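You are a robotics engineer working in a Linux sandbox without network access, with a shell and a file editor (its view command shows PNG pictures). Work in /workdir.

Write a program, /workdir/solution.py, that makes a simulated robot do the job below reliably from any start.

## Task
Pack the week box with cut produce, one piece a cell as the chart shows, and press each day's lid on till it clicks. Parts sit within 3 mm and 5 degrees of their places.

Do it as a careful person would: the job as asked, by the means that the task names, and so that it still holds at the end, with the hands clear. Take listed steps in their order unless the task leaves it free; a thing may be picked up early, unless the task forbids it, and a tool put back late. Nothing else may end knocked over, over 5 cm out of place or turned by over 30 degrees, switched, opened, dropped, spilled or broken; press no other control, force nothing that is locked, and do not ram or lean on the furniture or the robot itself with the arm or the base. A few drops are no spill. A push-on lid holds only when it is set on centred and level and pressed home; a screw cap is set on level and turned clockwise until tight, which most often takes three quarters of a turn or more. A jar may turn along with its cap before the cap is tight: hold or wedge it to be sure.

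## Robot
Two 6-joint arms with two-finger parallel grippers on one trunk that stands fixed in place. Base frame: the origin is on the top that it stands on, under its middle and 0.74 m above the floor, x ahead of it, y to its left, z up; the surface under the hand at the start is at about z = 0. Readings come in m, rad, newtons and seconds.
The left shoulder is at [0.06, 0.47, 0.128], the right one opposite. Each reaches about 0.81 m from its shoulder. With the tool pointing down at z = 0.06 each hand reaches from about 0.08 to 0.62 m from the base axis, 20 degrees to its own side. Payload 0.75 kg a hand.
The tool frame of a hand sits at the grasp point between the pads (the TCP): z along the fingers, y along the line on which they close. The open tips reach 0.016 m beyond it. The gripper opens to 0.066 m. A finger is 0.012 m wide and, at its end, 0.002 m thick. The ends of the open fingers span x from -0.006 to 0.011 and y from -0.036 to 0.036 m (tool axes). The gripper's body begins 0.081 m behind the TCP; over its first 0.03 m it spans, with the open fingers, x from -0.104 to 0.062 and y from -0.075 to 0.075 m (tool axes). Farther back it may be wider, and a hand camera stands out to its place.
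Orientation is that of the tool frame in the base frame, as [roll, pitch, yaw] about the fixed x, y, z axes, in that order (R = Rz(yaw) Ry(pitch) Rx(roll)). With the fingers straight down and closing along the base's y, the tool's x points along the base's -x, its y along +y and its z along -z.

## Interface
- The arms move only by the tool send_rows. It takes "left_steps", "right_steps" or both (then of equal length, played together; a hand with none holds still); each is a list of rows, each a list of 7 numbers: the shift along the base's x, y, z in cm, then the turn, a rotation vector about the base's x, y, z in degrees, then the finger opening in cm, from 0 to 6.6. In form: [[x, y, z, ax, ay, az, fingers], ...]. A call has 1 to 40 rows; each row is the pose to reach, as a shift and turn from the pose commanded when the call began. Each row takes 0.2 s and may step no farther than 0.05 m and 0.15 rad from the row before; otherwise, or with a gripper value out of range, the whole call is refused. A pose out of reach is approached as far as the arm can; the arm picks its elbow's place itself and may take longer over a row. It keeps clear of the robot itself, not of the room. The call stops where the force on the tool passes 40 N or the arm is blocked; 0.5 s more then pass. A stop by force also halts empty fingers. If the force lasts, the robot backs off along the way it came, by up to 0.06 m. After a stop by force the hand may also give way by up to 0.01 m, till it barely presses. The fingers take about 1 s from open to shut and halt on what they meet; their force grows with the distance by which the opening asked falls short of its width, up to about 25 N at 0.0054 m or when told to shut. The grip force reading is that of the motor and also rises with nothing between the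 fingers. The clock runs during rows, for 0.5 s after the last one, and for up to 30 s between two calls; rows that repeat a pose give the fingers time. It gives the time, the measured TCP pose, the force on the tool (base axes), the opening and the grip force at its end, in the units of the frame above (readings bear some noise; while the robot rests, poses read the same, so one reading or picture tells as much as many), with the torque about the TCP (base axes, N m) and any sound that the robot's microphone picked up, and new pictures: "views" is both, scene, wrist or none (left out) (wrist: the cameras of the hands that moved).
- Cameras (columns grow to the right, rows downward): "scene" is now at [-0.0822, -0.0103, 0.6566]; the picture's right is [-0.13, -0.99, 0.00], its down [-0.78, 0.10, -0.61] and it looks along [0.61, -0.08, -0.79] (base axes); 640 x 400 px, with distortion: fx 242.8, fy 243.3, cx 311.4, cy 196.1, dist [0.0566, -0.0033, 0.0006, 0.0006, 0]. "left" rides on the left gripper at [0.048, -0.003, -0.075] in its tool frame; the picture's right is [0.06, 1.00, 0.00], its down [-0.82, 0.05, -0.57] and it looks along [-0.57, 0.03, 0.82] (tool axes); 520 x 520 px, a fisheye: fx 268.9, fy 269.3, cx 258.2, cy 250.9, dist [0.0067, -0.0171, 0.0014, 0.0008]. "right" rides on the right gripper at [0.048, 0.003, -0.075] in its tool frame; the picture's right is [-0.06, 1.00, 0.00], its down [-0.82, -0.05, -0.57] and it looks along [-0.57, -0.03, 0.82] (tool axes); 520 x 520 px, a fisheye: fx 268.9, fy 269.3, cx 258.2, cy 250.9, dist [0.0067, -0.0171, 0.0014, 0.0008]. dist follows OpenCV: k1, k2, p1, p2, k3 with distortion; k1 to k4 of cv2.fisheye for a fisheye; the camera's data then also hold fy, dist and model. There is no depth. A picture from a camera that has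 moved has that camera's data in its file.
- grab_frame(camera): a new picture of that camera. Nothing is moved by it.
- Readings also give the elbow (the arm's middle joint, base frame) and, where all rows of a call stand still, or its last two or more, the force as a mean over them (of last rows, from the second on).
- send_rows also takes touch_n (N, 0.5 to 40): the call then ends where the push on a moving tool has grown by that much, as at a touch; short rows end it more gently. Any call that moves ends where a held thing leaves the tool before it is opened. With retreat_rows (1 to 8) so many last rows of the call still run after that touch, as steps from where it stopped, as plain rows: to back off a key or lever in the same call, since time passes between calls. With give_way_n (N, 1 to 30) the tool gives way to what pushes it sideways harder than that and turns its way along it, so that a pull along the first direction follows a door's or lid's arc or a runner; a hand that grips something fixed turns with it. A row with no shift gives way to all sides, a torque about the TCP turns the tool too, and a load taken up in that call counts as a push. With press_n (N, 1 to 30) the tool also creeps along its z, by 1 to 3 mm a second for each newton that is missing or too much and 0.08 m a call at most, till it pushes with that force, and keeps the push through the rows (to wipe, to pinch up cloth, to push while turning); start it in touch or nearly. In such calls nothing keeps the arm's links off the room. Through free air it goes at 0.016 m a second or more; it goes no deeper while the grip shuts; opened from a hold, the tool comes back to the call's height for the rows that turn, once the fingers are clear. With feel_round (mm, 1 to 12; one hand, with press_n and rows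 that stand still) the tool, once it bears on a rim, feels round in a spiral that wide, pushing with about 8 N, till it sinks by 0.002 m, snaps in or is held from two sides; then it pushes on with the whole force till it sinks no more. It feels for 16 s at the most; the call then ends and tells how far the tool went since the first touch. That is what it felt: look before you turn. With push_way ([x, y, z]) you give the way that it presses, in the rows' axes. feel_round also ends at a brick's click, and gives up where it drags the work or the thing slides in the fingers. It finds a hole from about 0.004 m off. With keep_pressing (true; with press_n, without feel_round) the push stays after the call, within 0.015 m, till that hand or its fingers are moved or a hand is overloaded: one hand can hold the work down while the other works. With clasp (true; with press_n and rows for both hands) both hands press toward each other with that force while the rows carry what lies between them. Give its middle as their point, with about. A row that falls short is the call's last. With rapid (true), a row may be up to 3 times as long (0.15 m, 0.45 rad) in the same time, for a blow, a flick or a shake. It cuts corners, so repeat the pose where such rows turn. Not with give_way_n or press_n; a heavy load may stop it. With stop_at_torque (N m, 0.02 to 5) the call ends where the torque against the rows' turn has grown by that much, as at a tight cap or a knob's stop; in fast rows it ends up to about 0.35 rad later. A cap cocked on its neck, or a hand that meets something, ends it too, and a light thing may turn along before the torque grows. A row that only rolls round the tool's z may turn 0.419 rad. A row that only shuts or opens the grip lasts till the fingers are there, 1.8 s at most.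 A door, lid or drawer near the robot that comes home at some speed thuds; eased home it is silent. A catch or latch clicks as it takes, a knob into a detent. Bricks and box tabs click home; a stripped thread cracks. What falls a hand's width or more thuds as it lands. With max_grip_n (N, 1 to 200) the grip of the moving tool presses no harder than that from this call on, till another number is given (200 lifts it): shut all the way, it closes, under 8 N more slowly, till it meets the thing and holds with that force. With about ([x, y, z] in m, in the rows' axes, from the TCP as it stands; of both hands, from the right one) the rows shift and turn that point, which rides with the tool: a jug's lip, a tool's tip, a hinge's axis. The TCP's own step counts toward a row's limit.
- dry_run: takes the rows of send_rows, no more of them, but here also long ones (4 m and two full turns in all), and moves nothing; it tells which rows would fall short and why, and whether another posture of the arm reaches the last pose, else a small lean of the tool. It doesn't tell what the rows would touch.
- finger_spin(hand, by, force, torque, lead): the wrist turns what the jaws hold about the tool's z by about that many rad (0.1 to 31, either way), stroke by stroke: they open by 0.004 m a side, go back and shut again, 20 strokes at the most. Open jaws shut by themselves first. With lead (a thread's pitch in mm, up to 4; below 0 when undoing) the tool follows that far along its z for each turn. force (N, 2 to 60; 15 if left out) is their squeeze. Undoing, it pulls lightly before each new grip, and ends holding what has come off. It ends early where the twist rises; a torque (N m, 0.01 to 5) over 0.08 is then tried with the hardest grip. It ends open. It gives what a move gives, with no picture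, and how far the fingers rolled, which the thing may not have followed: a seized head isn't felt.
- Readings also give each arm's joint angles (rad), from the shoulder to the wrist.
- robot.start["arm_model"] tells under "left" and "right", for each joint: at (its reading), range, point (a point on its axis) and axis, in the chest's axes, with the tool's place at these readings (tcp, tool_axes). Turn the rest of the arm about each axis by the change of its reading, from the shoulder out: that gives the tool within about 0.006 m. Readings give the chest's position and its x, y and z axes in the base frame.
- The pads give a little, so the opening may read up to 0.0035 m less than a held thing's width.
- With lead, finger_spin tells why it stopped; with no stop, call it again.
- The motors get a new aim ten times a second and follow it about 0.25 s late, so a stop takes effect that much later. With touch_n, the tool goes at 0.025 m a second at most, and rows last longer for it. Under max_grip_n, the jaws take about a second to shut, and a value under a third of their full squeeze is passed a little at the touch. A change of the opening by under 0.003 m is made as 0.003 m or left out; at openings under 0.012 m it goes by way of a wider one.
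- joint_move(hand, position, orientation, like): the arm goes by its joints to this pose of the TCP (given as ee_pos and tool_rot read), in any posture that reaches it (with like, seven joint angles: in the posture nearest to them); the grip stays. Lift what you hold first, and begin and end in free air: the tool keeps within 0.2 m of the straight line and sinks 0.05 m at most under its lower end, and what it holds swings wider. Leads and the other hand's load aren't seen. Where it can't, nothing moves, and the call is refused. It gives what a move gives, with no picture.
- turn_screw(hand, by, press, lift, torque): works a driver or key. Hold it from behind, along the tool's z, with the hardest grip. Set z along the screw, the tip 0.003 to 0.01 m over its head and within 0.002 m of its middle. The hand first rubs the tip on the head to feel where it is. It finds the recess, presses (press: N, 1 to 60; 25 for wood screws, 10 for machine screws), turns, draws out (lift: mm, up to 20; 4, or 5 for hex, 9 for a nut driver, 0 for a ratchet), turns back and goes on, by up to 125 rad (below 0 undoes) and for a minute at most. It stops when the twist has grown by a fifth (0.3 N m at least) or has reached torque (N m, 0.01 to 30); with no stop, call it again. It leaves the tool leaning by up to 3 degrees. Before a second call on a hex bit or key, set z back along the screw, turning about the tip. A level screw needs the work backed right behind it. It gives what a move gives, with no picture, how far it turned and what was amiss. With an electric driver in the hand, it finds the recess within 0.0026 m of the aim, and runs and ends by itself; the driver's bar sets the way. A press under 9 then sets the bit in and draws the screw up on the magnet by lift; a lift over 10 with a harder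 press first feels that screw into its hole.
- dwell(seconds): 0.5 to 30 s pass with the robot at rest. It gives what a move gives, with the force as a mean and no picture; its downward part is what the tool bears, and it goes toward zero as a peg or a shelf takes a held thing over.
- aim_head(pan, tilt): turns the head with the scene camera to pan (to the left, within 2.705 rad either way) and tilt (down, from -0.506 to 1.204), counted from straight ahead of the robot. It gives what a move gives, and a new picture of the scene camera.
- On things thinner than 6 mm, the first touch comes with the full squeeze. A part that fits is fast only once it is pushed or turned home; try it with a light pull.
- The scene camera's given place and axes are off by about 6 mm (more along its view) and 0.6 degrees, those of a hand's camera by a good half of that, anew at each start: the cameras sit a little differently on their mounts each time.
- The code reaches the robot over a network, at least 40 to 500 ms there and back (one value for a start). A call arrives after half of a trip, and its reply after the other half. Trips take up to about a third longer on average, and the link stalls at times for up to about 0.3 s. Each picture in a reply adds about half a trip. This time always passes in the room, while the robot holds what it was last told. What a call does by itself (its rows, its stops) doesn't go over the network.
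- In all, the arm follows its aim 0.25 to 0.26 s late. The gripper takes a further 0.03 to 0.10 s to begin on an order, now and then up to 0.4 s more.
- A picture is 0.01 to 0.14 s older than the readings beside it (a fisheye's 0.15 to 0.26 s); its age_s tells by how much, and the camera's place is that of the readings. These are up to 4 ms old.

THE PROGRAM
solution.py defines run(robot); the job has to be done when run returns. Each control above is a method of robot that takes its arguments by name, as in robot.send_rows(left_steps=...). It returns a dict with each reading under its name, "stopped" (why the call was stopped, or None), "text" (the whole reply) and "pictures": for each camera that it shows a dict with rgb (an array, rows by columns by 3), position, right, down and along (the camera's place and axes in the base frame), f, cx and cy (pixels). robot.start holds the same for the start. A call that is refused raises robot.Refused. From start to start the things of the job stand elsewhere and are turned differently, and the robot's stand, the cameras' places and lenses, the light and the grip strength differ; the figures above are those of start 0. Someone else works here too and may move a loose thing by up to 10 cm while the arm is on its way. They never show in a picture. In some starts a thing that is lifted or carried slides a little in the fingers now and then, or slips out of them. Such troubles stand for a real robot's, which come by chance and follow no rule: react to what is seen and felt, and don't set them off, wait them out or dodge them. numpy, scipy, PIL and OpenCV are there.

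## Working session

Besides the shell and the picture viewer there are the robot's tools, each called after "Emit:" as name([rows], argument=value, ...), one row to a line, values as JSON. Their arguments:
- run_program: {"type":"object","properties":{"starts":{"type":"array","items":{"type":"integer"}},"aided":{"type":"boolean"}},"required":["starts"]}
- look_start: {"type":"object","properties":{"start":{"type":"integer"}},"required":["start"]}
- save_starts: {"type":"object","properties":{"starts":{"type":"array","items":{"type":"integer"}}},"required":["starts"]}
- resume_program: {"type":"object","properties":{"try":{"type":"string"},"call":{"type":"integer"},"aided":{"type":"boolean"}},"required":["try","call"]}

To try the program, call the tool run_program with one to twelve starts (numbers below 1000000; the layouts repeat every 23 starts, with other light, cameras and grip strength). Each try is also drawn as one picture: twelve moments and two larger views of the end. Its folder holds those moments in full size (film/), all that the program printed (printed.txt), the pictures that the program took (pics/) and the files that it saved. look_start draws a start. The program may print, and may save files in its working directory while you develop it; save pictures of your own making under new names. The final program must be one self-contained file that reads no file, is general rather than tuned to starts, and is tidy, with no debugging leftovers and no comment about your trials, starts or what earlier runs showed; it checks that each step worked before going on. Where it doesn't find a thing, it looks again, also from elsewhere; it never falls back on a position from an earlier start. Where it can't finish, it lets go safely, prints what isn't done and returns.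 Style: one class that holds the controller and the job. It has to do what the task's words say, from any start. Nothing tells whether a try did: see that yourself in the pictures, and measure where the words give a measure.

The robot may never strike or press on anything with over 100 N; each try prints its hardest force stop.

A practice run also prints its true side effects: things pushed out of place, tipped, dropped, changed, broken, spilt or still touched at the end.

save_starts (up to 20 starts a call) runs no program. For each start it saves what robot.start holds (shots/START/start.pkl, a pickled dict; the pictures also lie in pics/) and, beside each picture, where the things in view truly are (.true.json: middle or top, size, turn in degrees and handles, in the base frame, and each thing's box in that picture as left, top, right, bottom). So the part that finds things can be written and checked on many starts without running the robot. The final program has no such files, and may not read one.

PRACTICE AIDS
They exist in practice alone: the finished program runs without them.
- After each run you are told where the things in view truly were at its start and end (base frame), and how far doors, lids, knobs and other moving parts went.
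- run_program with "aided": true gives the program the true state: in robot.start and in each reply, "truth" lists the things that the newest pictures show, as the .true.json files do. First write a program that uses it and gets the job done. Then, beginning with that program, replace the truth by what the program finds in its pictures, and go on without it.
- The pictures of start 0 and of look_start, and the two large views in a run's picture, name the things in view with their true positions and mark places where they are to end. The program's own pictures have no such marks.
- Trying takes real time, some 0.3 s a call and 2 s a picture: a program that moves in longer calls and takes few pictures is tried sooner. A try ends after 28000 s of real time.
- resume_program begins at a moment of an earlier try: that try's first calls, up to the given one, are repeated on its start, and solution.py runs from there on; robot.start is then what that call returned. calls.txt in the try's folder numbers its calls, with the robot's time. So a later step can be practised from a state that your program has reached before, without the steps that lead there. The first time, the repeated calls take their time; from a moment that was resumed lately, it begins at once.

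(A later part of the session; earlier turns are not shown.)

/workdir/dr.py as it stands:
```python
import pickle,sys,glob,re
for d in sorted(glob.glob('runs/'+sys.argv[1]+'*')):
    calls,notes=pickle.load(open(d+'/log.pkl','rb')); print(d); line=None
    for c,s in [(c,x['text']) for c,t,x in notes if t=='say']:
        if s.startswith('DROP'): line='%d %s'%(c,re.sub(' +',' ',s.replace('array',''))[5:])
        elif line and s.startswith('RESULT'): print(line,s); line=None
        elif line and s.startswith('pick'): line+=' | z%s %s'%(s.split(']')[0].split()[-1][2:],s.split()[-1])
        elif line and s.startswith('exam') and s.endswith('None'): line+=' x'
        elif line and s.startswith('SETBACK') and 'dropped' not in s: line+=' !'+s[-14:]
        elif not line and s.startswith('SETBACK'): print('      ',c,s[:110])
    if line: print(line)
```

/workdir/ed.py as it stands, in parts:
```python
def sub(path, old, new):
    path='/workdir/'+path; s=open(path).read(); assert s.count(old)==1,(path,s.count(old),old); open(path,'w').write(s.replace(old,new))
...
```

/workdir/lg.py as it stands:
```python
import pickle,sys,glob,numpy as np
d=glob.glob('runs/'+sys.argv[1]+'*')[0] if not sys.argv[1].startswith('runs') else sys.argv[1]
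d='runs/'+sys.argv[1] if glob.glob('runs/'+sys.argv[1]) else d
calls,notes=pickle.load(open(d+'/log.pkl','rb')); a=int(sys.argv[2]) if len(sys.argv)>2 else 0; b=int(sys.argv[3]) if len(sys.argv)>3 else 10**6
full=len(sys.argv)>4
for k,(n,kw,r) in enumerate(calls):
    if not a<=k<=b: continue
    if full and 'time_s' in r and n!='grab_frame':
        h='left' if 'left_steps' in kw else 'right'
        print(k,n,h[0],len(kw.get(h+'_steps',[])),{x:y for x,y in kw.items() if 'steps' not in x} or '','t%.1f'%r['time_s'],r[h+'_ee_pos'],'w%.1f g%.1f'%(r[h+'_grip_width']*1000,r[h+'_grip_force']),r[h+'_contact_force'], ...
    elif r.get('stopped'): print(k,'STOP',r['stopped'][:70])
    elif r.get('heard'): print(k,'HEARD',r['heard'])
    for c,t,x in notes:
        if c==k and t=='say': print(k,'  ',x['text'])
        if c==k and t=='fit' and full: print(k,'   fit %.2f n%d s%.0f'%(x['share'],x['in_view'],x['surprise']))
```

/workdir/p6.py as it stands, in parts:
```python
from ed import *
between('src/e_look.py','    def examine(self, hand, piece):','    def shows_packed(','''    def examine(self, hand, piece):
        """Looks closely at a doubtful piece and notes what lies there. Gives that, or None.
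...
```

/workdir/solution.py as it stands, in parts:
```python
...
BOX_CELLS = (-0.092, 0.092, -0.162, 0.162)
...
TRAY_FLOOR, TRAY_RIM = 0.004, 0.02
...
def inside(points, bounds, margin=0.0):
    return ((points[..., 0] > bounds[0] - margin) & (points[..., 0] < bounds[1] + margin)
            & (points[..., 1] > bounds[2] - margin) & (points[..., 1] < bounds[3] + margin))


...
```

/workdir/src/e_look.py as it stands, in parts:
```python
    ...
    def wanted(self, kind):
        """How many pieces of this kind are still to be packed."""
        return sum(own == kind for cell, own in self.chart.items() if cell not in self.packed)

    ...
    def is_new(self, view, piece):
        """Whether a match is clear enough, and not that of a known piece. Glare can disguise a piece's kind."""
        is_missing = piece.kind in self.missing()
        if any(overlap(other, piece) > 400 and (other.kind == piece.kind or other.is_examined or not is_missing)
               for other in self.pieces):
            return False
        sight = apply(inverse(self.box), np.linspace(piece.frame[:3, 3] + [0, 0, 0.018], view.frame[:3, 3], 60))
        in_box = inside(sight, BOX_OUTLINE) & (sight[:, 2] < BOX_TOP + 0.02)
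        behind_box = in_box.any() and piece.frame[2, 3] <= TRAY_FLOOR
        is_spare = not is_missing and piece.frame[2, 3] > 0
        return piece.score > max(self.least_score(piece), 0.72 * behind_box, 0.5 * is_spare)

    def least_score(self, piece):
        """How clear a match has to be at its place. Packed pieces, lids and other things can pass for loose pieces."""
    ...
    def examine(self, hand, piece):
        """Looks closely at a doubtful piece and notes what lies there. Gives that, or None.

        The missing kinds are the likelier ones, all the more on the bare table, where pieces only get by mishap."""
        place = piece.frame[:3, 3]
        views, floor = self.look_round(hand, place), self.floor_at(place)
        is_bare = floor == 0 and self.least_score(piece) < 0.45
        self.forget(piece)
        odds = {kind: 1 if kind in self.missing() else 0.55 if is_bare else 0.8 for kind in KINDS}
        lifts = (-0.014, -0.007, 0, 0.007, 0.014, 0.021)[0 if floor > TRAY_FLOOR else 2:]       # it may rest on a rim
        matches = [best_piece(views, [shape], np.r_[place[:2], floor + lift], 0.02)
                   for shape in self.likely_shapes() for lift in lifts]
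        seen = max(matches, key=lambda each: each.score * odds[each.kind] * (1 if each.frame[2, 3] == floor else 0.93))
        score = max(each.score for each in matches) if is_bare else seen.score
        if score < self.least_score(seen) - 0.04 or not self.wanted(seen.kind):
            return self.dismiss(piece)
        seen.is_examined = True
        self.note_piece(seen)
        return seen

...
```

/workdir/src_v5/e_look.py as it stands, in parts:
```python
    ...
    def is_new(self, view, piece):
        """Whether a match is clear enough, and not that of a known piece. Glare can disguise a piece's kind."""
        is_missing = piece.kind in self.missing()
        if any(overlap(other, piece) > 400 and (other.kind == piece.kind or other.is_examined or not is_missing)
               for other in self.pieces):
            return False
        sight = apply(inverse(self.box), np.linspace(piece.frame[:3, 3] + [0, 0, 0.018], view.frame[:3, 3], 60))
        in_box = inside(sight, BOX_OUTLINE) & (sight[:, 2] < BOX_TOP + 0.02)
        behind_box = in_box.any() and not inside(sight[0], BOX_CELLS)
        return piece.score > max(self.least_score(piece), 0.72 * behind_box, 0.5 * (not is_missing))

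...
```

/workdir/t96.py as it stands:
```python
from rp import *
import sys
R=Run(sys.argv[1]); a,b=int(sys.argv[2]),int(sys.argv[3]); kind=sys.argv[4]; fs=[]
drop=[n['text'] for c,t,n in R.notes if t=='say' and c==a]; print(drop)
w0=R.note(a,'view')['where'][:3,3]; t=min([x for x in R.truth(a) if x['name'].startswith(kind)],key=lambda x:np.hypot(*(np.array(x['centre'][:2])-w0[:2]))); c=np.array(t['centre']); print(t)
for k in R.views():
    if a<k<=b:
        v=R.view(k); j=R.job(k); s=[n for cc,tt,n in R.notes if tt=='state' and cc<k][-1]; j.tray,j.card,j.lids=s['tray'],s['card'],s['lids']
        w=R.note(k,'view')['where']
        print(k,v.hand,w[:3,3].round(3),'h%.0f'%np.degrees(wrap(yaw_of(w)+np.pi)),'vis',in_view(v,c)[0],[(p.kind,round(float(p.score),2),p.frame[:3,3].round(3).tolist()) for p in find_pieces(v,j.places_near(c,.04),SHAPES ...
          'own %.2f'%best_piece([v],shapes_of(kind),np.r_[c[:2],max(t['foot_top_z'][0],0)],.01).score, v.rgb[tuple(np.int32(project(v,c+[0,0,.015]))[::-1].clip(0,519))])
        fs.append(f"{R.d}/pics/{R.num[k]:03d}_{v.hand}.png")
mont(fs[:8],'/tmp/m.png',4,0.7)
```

Emit:
run_program(starts=[1003,5,15,1004], aided=true)

```text
start 1003: the program ran to its end; ended at 2111 s after 756 calls; force stops 0; side effects: none; picture: runs/040_start1003/film.png
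truly, at the start (base frame, m): week box middle [0.292, -0.148, 0.03], turned -81.0 degrees; kale floret middle [0.484, 0.261, 0.023], turned -82.0 degrees; cucumber round middle [0.419, 0.258, 0.024], turned -66.0 degrees; apple wedge middle [0.227, 0.248, 0.018], turned -65.0 degrees; carrot stub middle [0.356, 0.252, 0.019], turned -87.0 degrees; apple wedge middle [0.231, 0.175, 0.018], turned -105.0 degrees; pineapple cube middle [0.293, 0.248, 0.025], turned -87.0 degrees; pineapple cube middle [0.296, 0.177, 0.025], turned -63.0 degrees; kale floret middle [0.488, 0.189, 0.023], turned -88.0 degrees; cucumber round middle [0.424, 0.186, 0.024], turned -100.0 degrees; apple wedge middle [0.237, 0.103, 0.018], turned -106.0 degrees; carrot stub middle [0.359, 0.182, 0.019], turned -108.0 degrees; kale floret middle [0.491, 0.116, 0.023], turned -105.0 degrees; cucumber round middle [0.426, 0.113, 0.024], turned -67.0 degrees; pineapple cube middle [0.298, 0.109, 0.025], turned -102.0 degrees; carrot stub middle [0.363, 0.112, 0.019], turned -67.0 degrees
truly, at the end (base frame, m): week box middle [0.292, -0.148, 0.03], turned -81.0 degrees; kale floret middle [0.258, -0.223, 0.019], turned 39.0 degrees; cucumber round middle [0.131, -0.06, 0.027], turned -111.0 degrees; apple wedge middle [0.113, -0.099, 0.013], turned -114.0 degrees; carrot stub middle [0.266, -0.284, 0.019], turned -170.0 degrees; apple wedge middle [0.296, -0.081, 0.018], turned 135.0 degrees; pineapple cube middle [0.329, -0.277, 0.025], turned -171.0 degrees; pineapple cube middle [0.361, -0.138, 0.025], turned 96.0 degrees; kale floret middle [0.31, -0.149, 0.025], turned 46.0 degrees; cucumber round middle [0.24, -0.157, 0.024], turned -154.0 degrees; apple wedge middle [0.225, -0.018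, 0.018], turned -48.0 degrees; carrot stub middle [0.313, -0.198, 0.018], turned -171.0 degrees; kale floret middle [0.343, -0.007, 0.023], turned -80.0 degrees; cucumber round middle [0.282, -0.015, 0.024], turned -53.0 degrees; pineapple cube middle [0.181, -0.05, 0.081], turned -154.0 degrees; carrot stub middle [0.354, -0.076, 0.019], turned -77.0 degrees
Giving up: not found: cucumber.
14 0 2110.6 757

start 5: the program ran to its end; ended at 1669 s after 676 calls; force stops 0; side effects: none; picture: runs/040_start5/film.png
truly, at the start (base frame, m): week box middle [0.264, -0.164, 0.03], turned -88.0 degrees; kale floret middle [0.48, 0.261, 0.023], turned -81.0 degrees; cucumber round middle [0.414, 0.258, 0.024], turned -65.0 degrees; apple wedge middle [0.223, 0.245, 0.018], turned -64.0 degrees; carrot stub middle [0.351, 0.251, 0.019], turned -86.0 degrees; apple wedge middle [0.228, 0.172, 0.018], turned -104.0 degrees; pineapple cube middle [0.289, 0.246, 0.025], turned -86.0 degrees; pineapple cube middle [0.293, 0.175, 0.025], turned -62.0 degrees; kale floret middle [0.484, 0.19, 0.023], turned -87.0 degrees; cucumber round middle [0.421, 0.185, 0.024], turned -99.0 degrees; apple wedge middle [0.235, 0.1, 0.018], turned -105.0 degrees; carrot stub middle [0.356, 0.181, 0.019], turned -107.0 degrees; kale floret middle [0.489, 0.117, 0.023], turned -104.0 degrees; cucumber round middle [0.424, 0.113, 0.024], turned -66.0 degrees; pineapple cube middle [0.295, 0.107, 0.025], turned -101.0 degrees; carrot stub middle [0.361, 0.11, 0.019], turned -66.0 degrees
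truly, at the end (base frame, m): week box middle [0.264, -0.163, 0.03], turned -88.0 degrees; kale floret middle [0.223, -0.23, 0.023], turned 51.0 degrees; cucumber round middle [0.341, -0.292, 0.024], turned -137.0 degrees; apple wedge middle [0.333, -0.23, 0.017], turned -47.0 degrees; carrot stub middle [0.219, -0.294, 0.019], turned -179.0 degrees; apple wedge middle [0.278, -0.096, 0.018], turned 128.0 degrees; pineapple cube middle [0.279, -0.298, 0.025], turned 81.0 degrees; pineapple cube middle [0.337, -0.157, 0.021], turned -45.0 degrees; kale floret middle [0.279, -0.169, 0.021], turned -131.0 degrees; cucumber round middle [0.21, -0.165, 0.024], turned -86.0 degrees; apple wedge middle [0.21, -0.031, 0.018], turned -42.0 degrees; carrot stub middle [0.277, -0.228, 0.019], turned -86.0 degrees; kale floret middle [0.34, -0.029, 0.023], turned -54.0 degrees; cucumber round middle [0.269, -0.032, 0.024], turned -52.0 degrees; pineapple cube middle [0.212, -0.101, 0.025], turned -16.0 degrees; carrot stub middle [0.334, -0.095, 0.018], turned 91.0 degrees
15 0 1669.1 677

start 15: the program ran to its end; ended at 1442 s after 592 calls; force stops 0; side effects: none; picture: runs/040_start15/film.png
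truly, at the start (base frame, m): week box middle [0.265, -0.146, 0.03], turned -85.0 degrees; kale floret middle [0.502, 0.256, 0.023], turned -88.0 degrees; cucumber round middle [0.437, 0.26, 0.024], turned -71.0 degrees; apple wedge middle [0.245, 0.269, 0.018], turned -70.0 degrees; carrot stub middle [0.374, 0.26, 0.019], turned -92.0 degrees; apple wedge middle [0.242, 0.196, 0.018], turned -111.0 degrees; pineapple cube middle [0.311, 0.263, 0.025], turned -92.0 degrees; pineapple cube middle [0.307, 0.192, 0.025], turned -69.0 degrees; kale floret middle [0.499, 0.185, 0.023], turned -94.0 degrees; cucumber round middle [0.435, 0.187, 0.024], turned -106.0 degrees; apple wedge middle [0.241, 0.124, 0.018], turned -111.0 degrees; carrot stub middle [0.37, 0.19, 0.019], turned -114.0 degrees; kale floret middle [0.495, 0.111, 0.023], turned -110.0 degrees; cucumber round middle [0.43, 0.115, 0.024], turned -73.0 degrees; pineapple cube middle [0.302, 0.123, 0.025], turned -108.0 degrees; carrot stub middle [0.367, 0.12, 0.019], turned -72.0 degrees
truly, at the end (base frame, m): week box middle [0.264, -0.147, 0.03], turned -85.0 degrees; kale floret middle [0.227, -0.217, 0.02], turned -143.0 degrees; cucumber round middle [0.348, -0.271, 0.024], turned 116.0 degrees; apple wedge middle [0.081, -0.046, 0.013], turned -107.0 degrees; carrot stub middle [0.212, -0.285, 0.019], turned -86.0 degrees; apple wedge middle [0.272, -0.079, 0.018], turned 141.0 degrees; pineapple cube middle [0.284, -0.277, 0.02], turned 56.0 degrees; pineapple cube middle [0.337, -0.14, 0.025], turned -85.0 degrees; kale floret middle [0.278, -0.153, 0.019], turned -13.0 degrees; cucumber round middle [0.212, -0.151, 0.024], turned 169.0 degrees; apple wedge middle [0.201, -0.019,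 0.018], turned -38.0 degrees; carrot stub middle [0.269, -0.213, 0.019], turned -87.0 degrees; kale floret middle [0.325, -0.022, 0.022], turned -31.0 degrees; cucumber round middle [0.262, -0.015, 0.024], turned -76.0 degrees; pineapple cube middle [0.21, -0.085, 0.025], turned -86.0 degrees; carrot stub middle [0.33, -0.077, 0.019], turned -83.0 degrees
15 0 1442.2 593

start 1004: the program ran to its end; ended at 1484 s after 600 calls; force stops 0; side effects: none; picture: runs/040_start1004/film.png
truly, at the start (base frame, m): week box middle [0.265, -0.147, 0.03], turned -85.0 degrees; kale floret middle [0.502, 0.256, 0.023], turned -88.0 degrees; cucumber round middle [0.437, 0.26, 0.024], turned -71.0 degrees; apple wedge middle [0.245, 0.269, 0.018], turned -70.0 degrees; carrot stub middle [0.374, 0.26, 0.019], turned -92.0 degrees; apple wedge middle [0.242, 0.195, 0.018], turned -111.0 degrees; pineapple cube middle [0.311, 0.263, 0.025], turned -92.0 degrees; pineapple cube middle [0.307, 0.192, 0.025], turned -69.0 degrees; kale floret middle [0.499, 0.185, 0.023], turned -94.0 degrees; cucumber round middle [0.435, 0.187, 0.024], turned -106.0 degrees; apple wedge middle [0.241, 0.124, 0.018], turned -111.0 degrees; carrot stub middle [0.37, 0.19, 0.019], turned -114.0 degrees; kale floret middle [0.495, 0.111, 0.023], turned -110.0 degrees; cucumber round middle [0.43, 0.115, 0.024], turned -73.0 degrees; pineapple cube middle [0.302, 0.123, 0.025], turned -108.0 degrees; carrot stub middle [0.368, 0.12, 0.019], turned -72.0 degrees
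truly, at the end (base frame, m): week box middle [0.264, -0.147, 0.03], turned -85.0 degrees; kale floret middle [0.221, -0.215, 0.023], turned -60.0 degrees; cucumber round middle [0.346, -0.273, 0.018], turned -34.0 degrees; apple wedge middle [0.345, -0.206, 0.017], turned -124.0 degrees; carrot stub middle [0.226, -0.283, 0.019], turned -175.0 degrees; apple wedge middle [0.271, -0.081, 0.018], turned 138.0 degrees; pineapple cube middle [0.285, -0.279, 0.025], turned 92.0 degrees; pineapple cube middle [0.338, -0.139, 0.025], turned -178.0 degrees; kale floret middle [0.275, -0.143, 0.021], turned -108.0 degrees; cucumber round middle [0.216, -0.151, 0.024], turned -156.0 degrees; apple wedge middle [0.206, -0.012, 0.018], turned -37.0 degrees; carrot stub middle [0.285, -0.211, 0.019], turned -85.0 degrees; kale floret middle [0.326, -0.01, 0.023], turned -50.0 degrees; cucumber round middle [0.266, -0.014, 0.024], turned -62.0 degrees; pineapple cube middle [0.211, -0.084, 0.025], turned -178.0 degrees; carrot stub middle [0.331, -0.08, 0.019], turned -86.0 degrees
15 0 1484.0 601
```

```bash
cd /workdir; python3 dr.py 040 | cut -c1-220
```

```text
runs/040_start1003
94 lane pineapple (1, 0) [-0.108 0.076] (([-0.105, 0.076, 0.081]), 0) x x x x x RESULT lost
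228 lane cucumber (2, 0) [-0.155 0.149] (([-0.173, 0.16 , 0.02 ]), 0) | z019 c0.0 RESULT ok 1
280 lane kale (2, 1) [-0.155 0.123] (([-0.139, 0.093, 0.017]), 95) | z013 c3.7 RESULT ok 1
       320 SETBACK stopped in row 7 (left hand): the held thing left the tool
354 lane pineapple (2, 2) [-0.155 0.041] (([-0.158, 0.042, 0.021]), 0) | z022 c0.3 RESULT ok 1
410 lane kale (3, 0) [-0.155 -0.019] (([-0.141, -0.079, 0.015]), 123) | z013 c3.0 RESULT ok 1
467 lane carrot (3, 1) [-0.155 -0.032] (([-0.151, -0.036, 0.015]), 12) | z008 c0.3 !er the fingers | z008 c1.3 RESULT ok 2
533 lane apple (3, 2) [-0.155 0.063] (([-0.177, 0.087, 0.013]), 59) x !t where it was x x x x x !t where it was RESULT lost
639 lane carrot (4, 0) [-0.155 -0.112] (([-0.156, -0.094, 0.015]), 65) | z008 c0.3 RESULT ok 1
691 lane pineapple (4, 1) [-0.155 0.127] (([-0.18 , 0.128, 0.021]), 0) | z022 c9.4 RESULT ok 1
738 lane cucumber (4, 2) [-0.155 0.096] (([-0.156, 0.113, 0.027]), 32) x
runs/040_start1004
93 lane pineapple (1, 0) [-0.108 0.076] (([-0.104, 0.082, 0.081]), 0) | z082 c0.1 RESULT ok 1
164 lane cucumber (2, 0) [-0.155 0.123] (([-0.156, 0.122, 0.02 ]), 0) | z019 c0.6 RESULT ok 1
213 lane kale (2, 1) [-0.155 0.043] (([-0.167, 0.049, 0.017]), 45) | z013 c0.2 RESULT ok 1
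262 lane pineapple (2, 2) [-0.149 0.199] (([-0.157, 0.186, 0.021]), 0) | z022 c0.0 RESULT ok 1
314 lane kale (3, 0) [-0.155 0.173] (([-0.151, 0.174, 0.019]), 0) | z013 c8.6 RESULT ok 1
364 lane carrot (3, 1) [-0.155 0.159] (([-0.156, 0.158, 0.015]), 0) | z008 c9.0 RESULT ok 1
417 lane apple (3, 2) [-0.155 0.009] (([-0.176, 0.04 , 0.013]), 59) | z c0.5 RESULT ok 1
467 lane carrot (4, 0) [-0.155 -0.06 ] (([-0.155, -0.061, 0.015]), 1) | z008 c0.3 RESULT ok 1
520 lane pineapple (4, 1) [-0.149 0.199] (([-0.154, 0.19 , 0.021]), 0) | z022 c0.0 RESULT ok 1
575 lane cucumber (4, 2) [-0.12 -0.115] (([-0.172, -0.111, 0.014]), 164) | z019 c0.1
runs/040_start15
101 lane pineapple (1, 0) [-0.155 0.086] (([-0.158, 0.074, 0.021]), 0) | z022 c8.6 RESULT ok 1
172 lane cucumber (2, 0) [-0.155 0.071] (([-0.167, 0.09 , 0.02 ]), 0) | z019 c0.1 RESULT ok 1
222 lane kale (2, 1) [-0.155 0.132] (([-0.194, 0.142, 0.015]), 109) | z013 c9.8 RESULT ok 1
269 lane pineapple (2, 2) [-0.155 0.174] (([-0.163, 0.168, 0.021]), 0) | z022 c8.4 RESULT ok 1
320 lane kale (3, 0) [-0.155 0.091] (([-0.139, 0.053, 0.017]), 100) | z013 c2.0 RESULT ok 1
371 lane carrot (3, 1) [-0.149 0.172] (([-0.151, 0.177, 0.015]), 0) | z008 c8.9 RESULT ok 1
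428 lane apple (3, 2) [-0.155 0.118] (([-0.178, 0.126, 0.013]), 59) RESULT lost
463 lane carrot (4, 0) [-0.155 0.165] (([-0.153, 0.168, 0.015]), 0) | z008 c8.8 RESULT ok 1
516 lane pineapple (4, 1) [-0.155 0.096] (([-0.141, 0.07 , 0.016]), 93) | z018 c8.5 RESULT ok 1
566 lane cucumber (4, 2) [-0.155 -0.06 ] (([-0.182, -0.042, 0.02 ]), 0) | z019 c0.0
runs/040_start5
102 lane pineapple (1, 0) [-0.155 0.154] (([-0.159, 0.151, 0.021]), 0) | z022 c9.1 RESULT ok 1
       161 SETBACK stopped in row 8 (left hand): the held thing left the tool
215 lane cucumber (2, 0) [-0.155 0.14 ] (([-0.153, 0.143, 0.02 ]), 0) | z019 c0.4 RESULT ok 1
267 lane kale (2, 1) [-0.155 0.06 ] (([-0.182, 0.06 , 0.017]), 73) | z013 c0.0 RESULT ok 1
315 lane pineapple (2, 2) [-0.131 0.015] (([-0.141, 0.026, 0.017]), 82) | z018 c8.5 RESULT ok 1
364 lane kale (3, 0) [-0.155 -0.019] (([-0.131, -0.045, 0.017]), 92) | z013 c11.4 RESULT ok 1
417 lane carrot (3, 1) [-0.108 -0.056] (([-0.108, -0.06 , 0.075]), 0) | z068 c0.1 RESULT ok 1
474 lane apple (3, 2) [-0.155 0.2 ] (([-0.177, 0.205, 0.013]), 59) | z c9.7 RESULT ok 1
534 lane carrot (4, 0) [-0.143 -0.086] (([-0.139, -0.081, 0.015]), 0) | z008 c9.2 RESULT ok 1
       567 SETBACK stopped in row 8 (left hand): the held thing left the tool
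601 lane pineapple (4, 1) [-0.155 0.027] (([-0.146, 0.021, 0.021]), 94) | z018 c0.7 RESULT ok 1
651 lane cucumber (4, 2) [-0.155 -0.034] (([-0.162, -0.029, 0.02 ]), 0) | z019 c0.2
```

```bash
cd /workdir && python3 lg.py 040_start15 428 462 | cut -c1-150; python3 lg.py 040_start1003 533 630 | cut -c1-150; python3 t96.py 040_start1003 533 548 apple; cp /tmp/m.png /tmp/m1.png; python3 t96.py 040_start15 428 440 apple; python3 -c "
import cv2,numpy as np
a,b=cv2.imread('/tmp/m1.png'),cv2.imread('/tmp/m.png'); cv2.imwrite('/tmp/m.png',np.vstack([a[:364],b[:364]]))"
```

```text
428    DROP lane apple (3, 2) [-0.155  0.118] (array([-0.178,  0.126,  0.013]), 59)
428    SETBACK dropped
437    exam carrot 3 0.62 [ 0.15  -0.088  0.06 ] > 0 0.41 z21 true 77 t0
437    RESULT lost
440    look left carrot  0.79 off 3 true 1 t0
440    pick left carrot [0.373 0.261 0.012] h-90 t0 c0.3
443    presence carrot 0.66
446    held 29.8 hang 7.8
454    look right carrot  0.83 off 3 true 2 t0
454    pick right carrot [0.247 0.115 0.012] h75 t12 c0.8
457    presence carrot 0.86
460    held 29.6 hang 7.1
533    DROP lane apple (3, 2) [-0.155  0.063] (array([-0.177,  0.087,  0.013]), 59)
533    SETBACK dropped
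542    exam apple 0 0.49 [ 0.117 -0.088  0.   ] > 0 0.41 z0 true 2 t59
550    exam apple 0 0.41 [ 0.117 -0.087  0.   ] > None
550    SETBACK the apple isn't where it was
560    exam apple 0 0.44 [ 0.116 -0.086  0.   ] > None
572    exam pineapple 8 0.54 [ 0.223 -0.012  0.04 ] > None
580    exam apple 0 0.42 [ 0.116 -0.086  0.   ] > None
594    exam pineapple 8 0.53 [ 0.224 -0.01   0.04 ] > None
602    exam apple 0 0.42 [ 0.116 -0.088  0.   ] > 0 0.43 z0 true 2 t59
610    exam apple 0 0.43 [ 0.117 -0.086  0.   ] > None
610    SETBACK the apple isn't where it was
610    RESULT lost
613    look left carrot  0.80 off 4 true 3 t0
613    pick left carrot [0.358 0.254 0.012] h-85 t0 c0.2
615    presence carrot 0.72
618    held 29.6 hang 6.6
626    look right carrot  0.91 off 1 true 3 t0
626    pick right carrot [0.246 0.099 0.012] h85 t12 c0.9
['DROP lane apple (3, 2) [-0.155  0.063] (array([-0.177,  0.087,  0.013]), 59)', 'SETBACK dropped']
{'name': 'apple wedge', 'centre': [0.115, -0.087, 0.013], 'size': [0.053, 0.041, 0.028], 'yaw': -109.0, 'tilt': 59, 'foot_top_z': [-0.012, 0.038]}
536 right [ 0.115 -0.089  0.158] h82 vis True [('apple', 0.49, [0.117, -0.088, 0.0]), ('apple', 0.32, [0.155, -0.093, 0.0])] own 0.48 [218 196 157]
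538 right [ 0.097 -0.092  0.099] h11 vis True [('apple', 0.53, [0.116, -0.087, 0.0]), ('apple', 0.3, [0.134, -0.043, 0.0]), ('apple', 0.3, [0.154, -0.106, 0.0])] own 0.51 [218 191 147]
540 right [ 0.114 -0.107  0.101] h81 vis True [('apple', 0.33, [0.117, -0.088, 0.0])] own 0.33 [203 179 140]
542 right [ 0.133 -0.097  0.1  ] h152 vis True [('apple', 0.43, [0.118, -0.085, 0.0]), ('apple', 0.31, [0.156, -0.084, 0.0])] own 0.42 [210 180 136]
544 right [ 0.113 -0.103  0.079] h70 vis True [] own 0.19 [192 168 130]
546 right [ 0.098 -0.09   0.1  ] h12 vis True [('apple', 0.53, [0.116, -0.087, 0.0]), ('apple', 0.32, [0.133, -0.042, 0.0])] own 0.54 [226 202 157]
548 right [ 0.115 -0.107  0.1  ] h81 vis True [] own 0.26 [198 180 146]
['DROP lane apple (3, 2) [-0.155  0.118] (array([-0.178,  0.126,  0.013]), 59)', 'SETBACK dropped']
{'name': 'apple wedge', 'centre': [0.086, -0.036, 0.013], 'size': [0.053, 0.041, 0.028], 'yaw': -100.0, 'tilt': 59, 'foot_top_z': [-0.012, 0.038]}
431 right [ 0.105 -0.036  0.16 ] h86 vis True [('apple', 0.6, [0.085, -0.037, 0.0]), ('apple', 0.31, [0.125, -0.052, 0.0])] own 0.60 [236 206 180]
433 right [ 0.131 -0.088  0.16 ] h7 vis True [('pineapple', 0.5, [0.087, -0.04, 0.0]), ('apple', 0.33, [0.126, -0.039, 0.0])] own 0.50 [255 245 230]
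435 right [ 0.145 -0.107  0.16 ] h77 vis True [('pineapple', 0.42, [0.088, -0.04, 0.0]), ('apple', 0.33, [0.124, -0.041, 0.0])] own 0.35 [118  93  78]
437 right [ 0.167 -0.099  0.159] h147 vis True [('apple', 0.57, [0.086, -0.038, 0.0]), ('carrot', 0.32, [0.149, -0.048, 0.0])] own 0.57 [237 198 167]
440 left [0.37  0.26  0.086] h-90 vis False [] own 0.00 [36 36 30]
```

View /tmp/m.png

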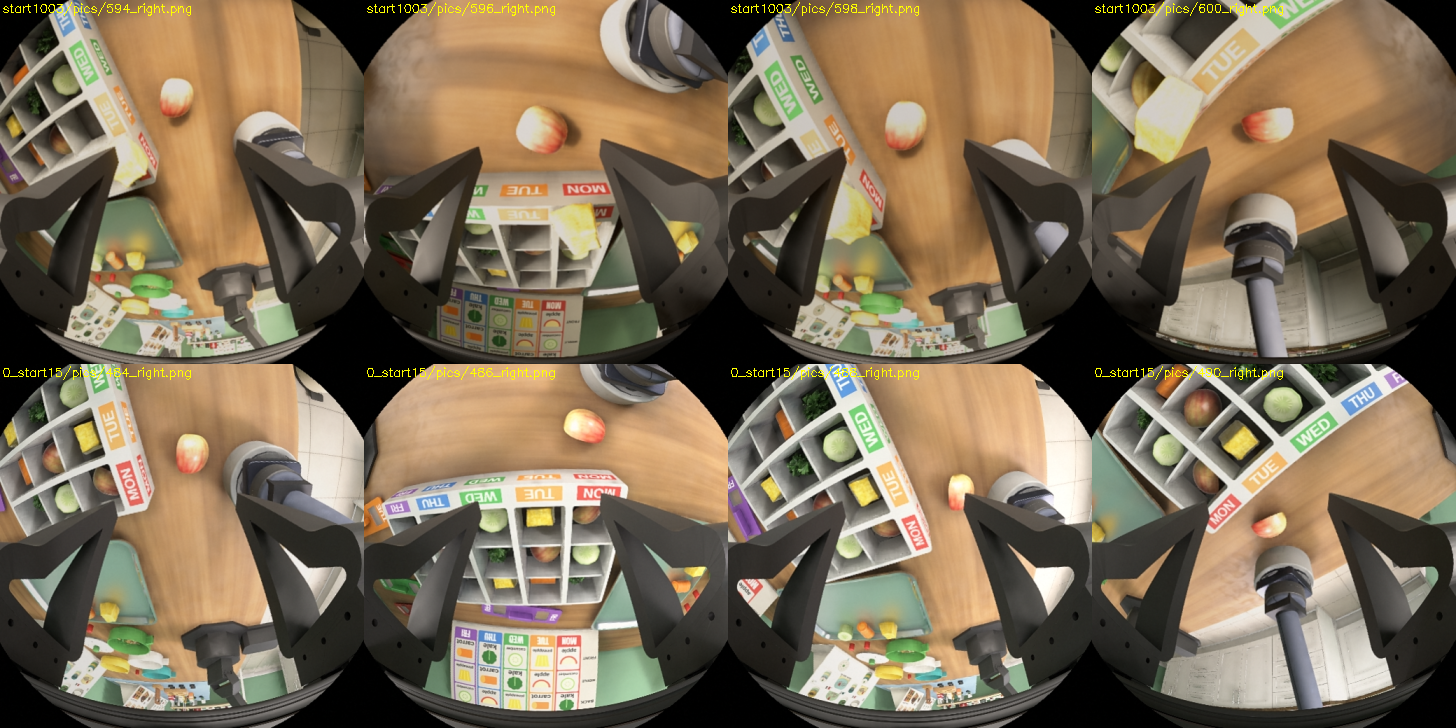

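```bash
cd /workdir && for d in runs/040*; do python3 lg.py $d | grep exam | grep -E " 0.06 *\]" | cut -c1-120 | sed "s|^|${d:9} |"; done; echo; for d in runs/040*; do python3 lg.py $d | grep exam | grep -E "None|true [0-9][0-9]" | cut -c1-120 | sed "s|^|${d:9} |"; done
```

```text
start1004 102    exam pineapple 8 0.75 [ 0.163 -0.075  0.06 ] > 8 0.69 z60 true 2 t0
start15 437    exam carrot 3 0.62 [ 0.15  -0.088  0.06 ] > 0 0.41 z21 true 77 t0
start5 426    exam carrot 3 0.83 [ 0.161 -0.225  0.06 ] > 3 0.76 z60 true 4 t0

start1003 103    exam pineapple 8 0.55 [ 0.218 -0.027  0.04 ] > None
start1003 119    exam pineapple 8 0.55 [ 0.217 -0.027  0.04 ] > None
start1003 135    exam pineapple 8 0.56 [ 0.217 -0.027  0.04 ] > None
start1003 151    exam pineapple 8 0.56 [ 0.218 -0.027  0.04 ] > None
start1003 165    exam pineapple 8 0.40 [ 0.177 -0.102  0.04 ] > None
start1003 550    exam apple 0 0.41 [ 0.117 -0.087  0.   ] > None
start1003 560    exam apple 0 0.44 [ 0.116 -0.086  0.   ] > None
start1003 572    exam pineapple 8 0.54 [ 0.223 -0.012  0.04 ] > None
start1003 580    exam apple 0 0.42 [ 0.116 -0.086  0.   ] > None
start1003 594    exam pineapple 8 0.53 [ 0.224 -0.01   0.04 ] > None
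start1003 610    exam apple 0 0.43 [ 0.117 -0.086  0.   ] > None
start1003 754    exam pineapple 8 0.53 [ 0.223 -0.013  0.04 ] > None
start15 437    exam carrot 3 0.62 [ 0.15  -0.088  0.06 ] > 0 0.41 z21 true 77 t0
```

```bash
cd /workdir && python3 - <<'E'
from ed import *
sub('src/e_look.py','behind_box = in_box.any() and piece.frame[2, 3] <= TRAY_FLOOR','behind_box = in_box.any() and not inside(sight[0], BOX_CELLS)')
sub('src/e_look.py','''        score = max(each.score for each in matches) if is_bare else seen.score
        if score < self.least_score(seen) - 0.04 or not self.wanted(seen.kind):
''','''        is_clear = max(each.score for each in matches) > 0.33 if is_bare else seen.score > self.least_score(seen) - 0.04
        if not is_clear or not self.wanted(seen.kind):
''')
E
awk 'length>120{print FILENAME": "FNR}' src/*.py; python3 build.py; diff solution_v5.py solution.py; python3 -m pyflakes solution.py 2>&1 | head
```

```text
28a29,31
> GRIPPER_BODY = (-0.107, 0.062, -0.075, 0.075)       # its least and most x and y, in the hand's frame
> POST, POST_ROOM = (-0.01, 0.0), 0.035               # the post that bears the head, and the room that it is given
> ELBOW_EDGE = -0.545                                 # how far to the right an elbow may swing
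93a97
> LANE_X, LANE_Y = -0.155, 0.2        # in the box's frame: where pieces pass before it and beside it
599c603
<     return SimpleNamespace(shape=shape, kind=shape.kind, score=scores.max(), is_examined=len(views) > 1,
---
>     return SimpleNamespace(shape=shape, kind=shape.kind, score=scores.max(), is_examined=False,
627c631
<     for place in places[in_view(view, places + [0, 0, 0.02])]:
---
>     for place in (place for place in places if in_view(view, place + [0, 0, 0.02])[0]):
781c785
<     return np.vstack(fingers + [plane_points((-0.107, 0.062, -0.075, 0.075), 0.0185, -0.093).reshape(-1, 3)])
---
>     return np.vstack(fingers + [plane_points(GRIPPER_BODY, 0.0185, -0.093).reshape(-1, 3)])
785c789
<     """How far below the rim the fingertips may go to let go of a piece of this width."""
---
>     """How far below the rim the fingertips may go to let go of a piece of this width. With no room they stay above."""
788c792
<     return np.clip(room / (0.44 * c + 0.3 * s), 0.003, 0.022)
---
>     return np.clip(room / (0.44 * c + 0.3 * s), -0.004, 0.022)
866a871,872
>         if inside(apply(inverse(goal), [*POST, goal[2, 3] + 0.12]), GRIPPER_BODY, POST_ROOM):
>             return None
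875c881,883
<         return angles
---
>         swung, leant = (turn(axis * angle) for axis, angle in zip(arm.axes[:2], angles - arm.zero))
>         elbow = arm.points[1] + swung @ leant @ (arm.points[2] - arm.points[1])
>         return angles if elbow[1] > ELBOW_EDGE else None
1000a1009,1013
>     def clear_of_robot(self, hand, goal):
>         """This pose, brought as far ahead and upright as the post and the arm's own base call for."""
>         ahead = [goal] + waypoints(goal, hand_pose(goal[:3, 3] + [0.07, 0, 0], yaw_of(goal) + np.pi), 0.006, 0.1)
>         return next((each for each in ahead if self.posture(hand, each) is not None), self.within_reach(hand, goal))
> 
1216,1218c1229,1231
<         on_tray, on_box = (inside(apply(inverse(frame), places), outline)
<                            for frame, outline in ((self.tray, TRAY_OUTLINE), (self.box, BOX_OUTLINE)))
<         return np.where(on_box, BOX_TOP - 0.02, np.where(on_tray, TRAY_FLOOR, 0.0))
---
>         on_box, on_tray = (apply(inverse(frame), places) for frame in (self.box, self.tray))
>         return np.select([inside(on_box, BOX_CELLS, 0.005), inside(on_box, BOX_OUTLINE), inside(on_tray, TRAY_OUTLINE)],
>                          [BOX_TOP - 0.02, BOX_TOP, TRAY_FLOOR], 0.0)
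1225c1238,1239
<         return places[~inside(apply(inverse(self.card_foot), places), (-0.02, 1, -0.22, 0.22))]
---
>         under_chart = inside(apply(inverse(self.card_foot), places), (-0.02, 1, -0.22, 0.22))
>         return places[inside(places, TABLE, -0.03) & ~under_chart]
1259c1273
<         self.travel(hand, self.within_reach(hand, hand_pose(place, heading)), opening=FULL_OPENING)
---
>         self.travel(hand, self.clear_of_robot(hand, hand_pose(place, heading)), opening=FULL_OPENING)
1310c1324,1325
<         return piece.score > max(self.least_score(piece), 0.72 * behind_box, 0.5 * (not is_missing))
---
>         is_spare = not is_missing and piece.frame[2, 3] > 0
>         return piece.score > max(self.least_score(piece), 0.72 * behind_box, 0.5 * is_spare)
1323c1338
<             least = 0.4 if self.floor_at(place) == TRAY_FLOOR else 0.48
---
>             least = 0.48 if self.floor_at(place) > TRAY_FLOOR else 0.4
1326,1328c1341,1343
<     def examine(self, hand, piece):
<         """Looks at a doubtful piece from three sides and notes what lies there. Gives that, or None."""
<         place, views = piece.frame[:3, 3], []
---
>     def look_round(self, hand, place):
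>         """Looks at a place from three sides. Gives the views in which the fingers hide least of it."""
>         views = []
1331a1347,1356
>         shown = [in_view(view, place + plane_points((-0.02, 0.02, -0.02, 0.02), 0.01, 0.02)).mean() for view in views]
>         return [view for view, share in zip(views, shown) if share >= 0.85 * max(shown)]
> 
>     def examine(self, hand, piece):
>         """Looks closely at a doubtful piece and notes what lies there. Gives that, or None.
> 
>         The missing kinds are the likelier ones, all the more on the bare table, where pieces only get by mishap."""
>         place = piece.frame[:3, 3]
>         views, floor = self.look_round(hand, place), self.floor_at(place)
>         is_bare = floor == 0 and self.least_score(piece) < 0.45
1333c1358
<         floor, missing = self.floor_at(place), self.missing()
---
>         odds = {kind: 1 if kind in self.missing() else 0.55 if is_bare else 0.8 for kind in KINDS}
1337,1339c1362,1364
<         seen = max(matches, key=lambda each: (
<             each.score * (1 if each.kind in missing else 0.8) * (1 if each.frame[2, 3] == floor else 0.93)))
<         if seen.score < self.least_score(seen) - 0.04 or not self.wanted(seen.kind):
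---
>         seen = max(matches, key=lambda each: each.score * odds[each.kind] * (1 if each.frame[2, 3] == floor else 0.93))
>         is_clear = max(each.score for each in matches) > 0.33 if is_bare else seen.score > self.least_score(seen) - 0.04
>         if not is_clear or not self.wanted(seen.kind):
1340a1366
>         seen.is_examined = True
1548a1575,1589
>     def way_to(self, cell, grasp, above):
>         """The poses that lead to this one above a cell: round the box's front, over as few open cells as can be."""
>         (day, row), hand, z = cell, grasp.hand, above[2, 3]
>         y = min(apply(inverse(self.box), self.where(hand)[:3, 3])[1], LANE_Y)
>         if abs(y - day_y(day)) < DAY_PITCH / 2:
>             return [above]
>         if y > BOX_OUTLINE[3] and (day == 0 or hand == "left" and day <= row):
>             corners = [pose(above[:3, :3], apply(self.box, [(row - 1) * ROW_PITCH, y, z]))]
>         else:
>             entry, *on = apply(self.box, [(LANE_X, y, z), (LANE_X, day_y(day) + 0.02, z), (-ROW_PITCH, day_y(day), z)])
>             corners = [hand_pose(entry, self.bearing(hand, entry)[0], grasp.tilt)]
>             corners += [pose(above[:3, :3], place) for place in on[:row + 1]]
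>         way = [each for ends in zip(corners, corners[1:] + [above]) for each in waypoints(*ends, 0.028, 0.08)]
>         return [self.clear_of_robot(hand, each) for each in corners[:1] + way[:-1]] + [above]
> 
1550c1591
<         """Carries the piece along its row, over the cells that are full, and lets it down into its own."""
---
>         """Carries the piece to its cell and lets it down into it."""
1552,1555c1593
<         way = [at_height(self.cell_frame(cell) @ inner, height)]
<         if apply(inverse(self.box), self.where(hand)[:3, 3])[1] > BOX_OUTLINE[3] and cell[0] > 0:
<             way.insert(0, self.within_reach(hand, at_height(self.cell_frame((0, cell[1])) @ inner, height)))
<         self.travel(hand, *way, height=height)
---
>         self.travel(hand, *self.way_to(cell, grasp, at_height(self.cell_frame(cell) @ inner, height)), height=height)
1828c1866
<             except Setback as setback:
---
>             except (Setback, ValueError, cv2.error) as setback:     # a fit can break down on a poor picture
1845,1848c1883,1895
<     def close_full_days(self):
<         for day in range(len(DAYS)):
<             if all((day, row) in self.packed for row in range(len(ROWS))):
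<                 self.persist(8, self.close, day)
---
>     def is_ready(self, day):
>         """Whether a day's cells hold their pieces, and no stray one that couldn't be got out."""
>         has_stray = self.packed != self.chart.keys() and any(
>             inside(apply(inverse(self.seat(day)), goal[:3, 3]), LID_OUTLINE) for goal in self.failed)
>         return all((day, row) in self.packed for row in range(len(ROWS))) and not has_stray
> 
>     def close_days(self):
>         for day in filter(self.is_ready, range(len(DAYS))):
>             self.persist(8, self.close, day)
> 
>     def clear_hands(self):
>         for hand in HANDS:
>             self.persist(3, self.park, hand)
1853c1900
<         for stage in (self.pack, self.close_full_days):
---
>         for stage in (self.pack, self.close_days, self.clear_hands):
1858,1863d1904
<         try:
<             self.free_hands()
<             for hand in HANDS:
<                 self.park(hand)
<         except Setback as setback:
<             print(f"The hands aren't parked: {setback}.")
python3.13: No module named pyflakes
```

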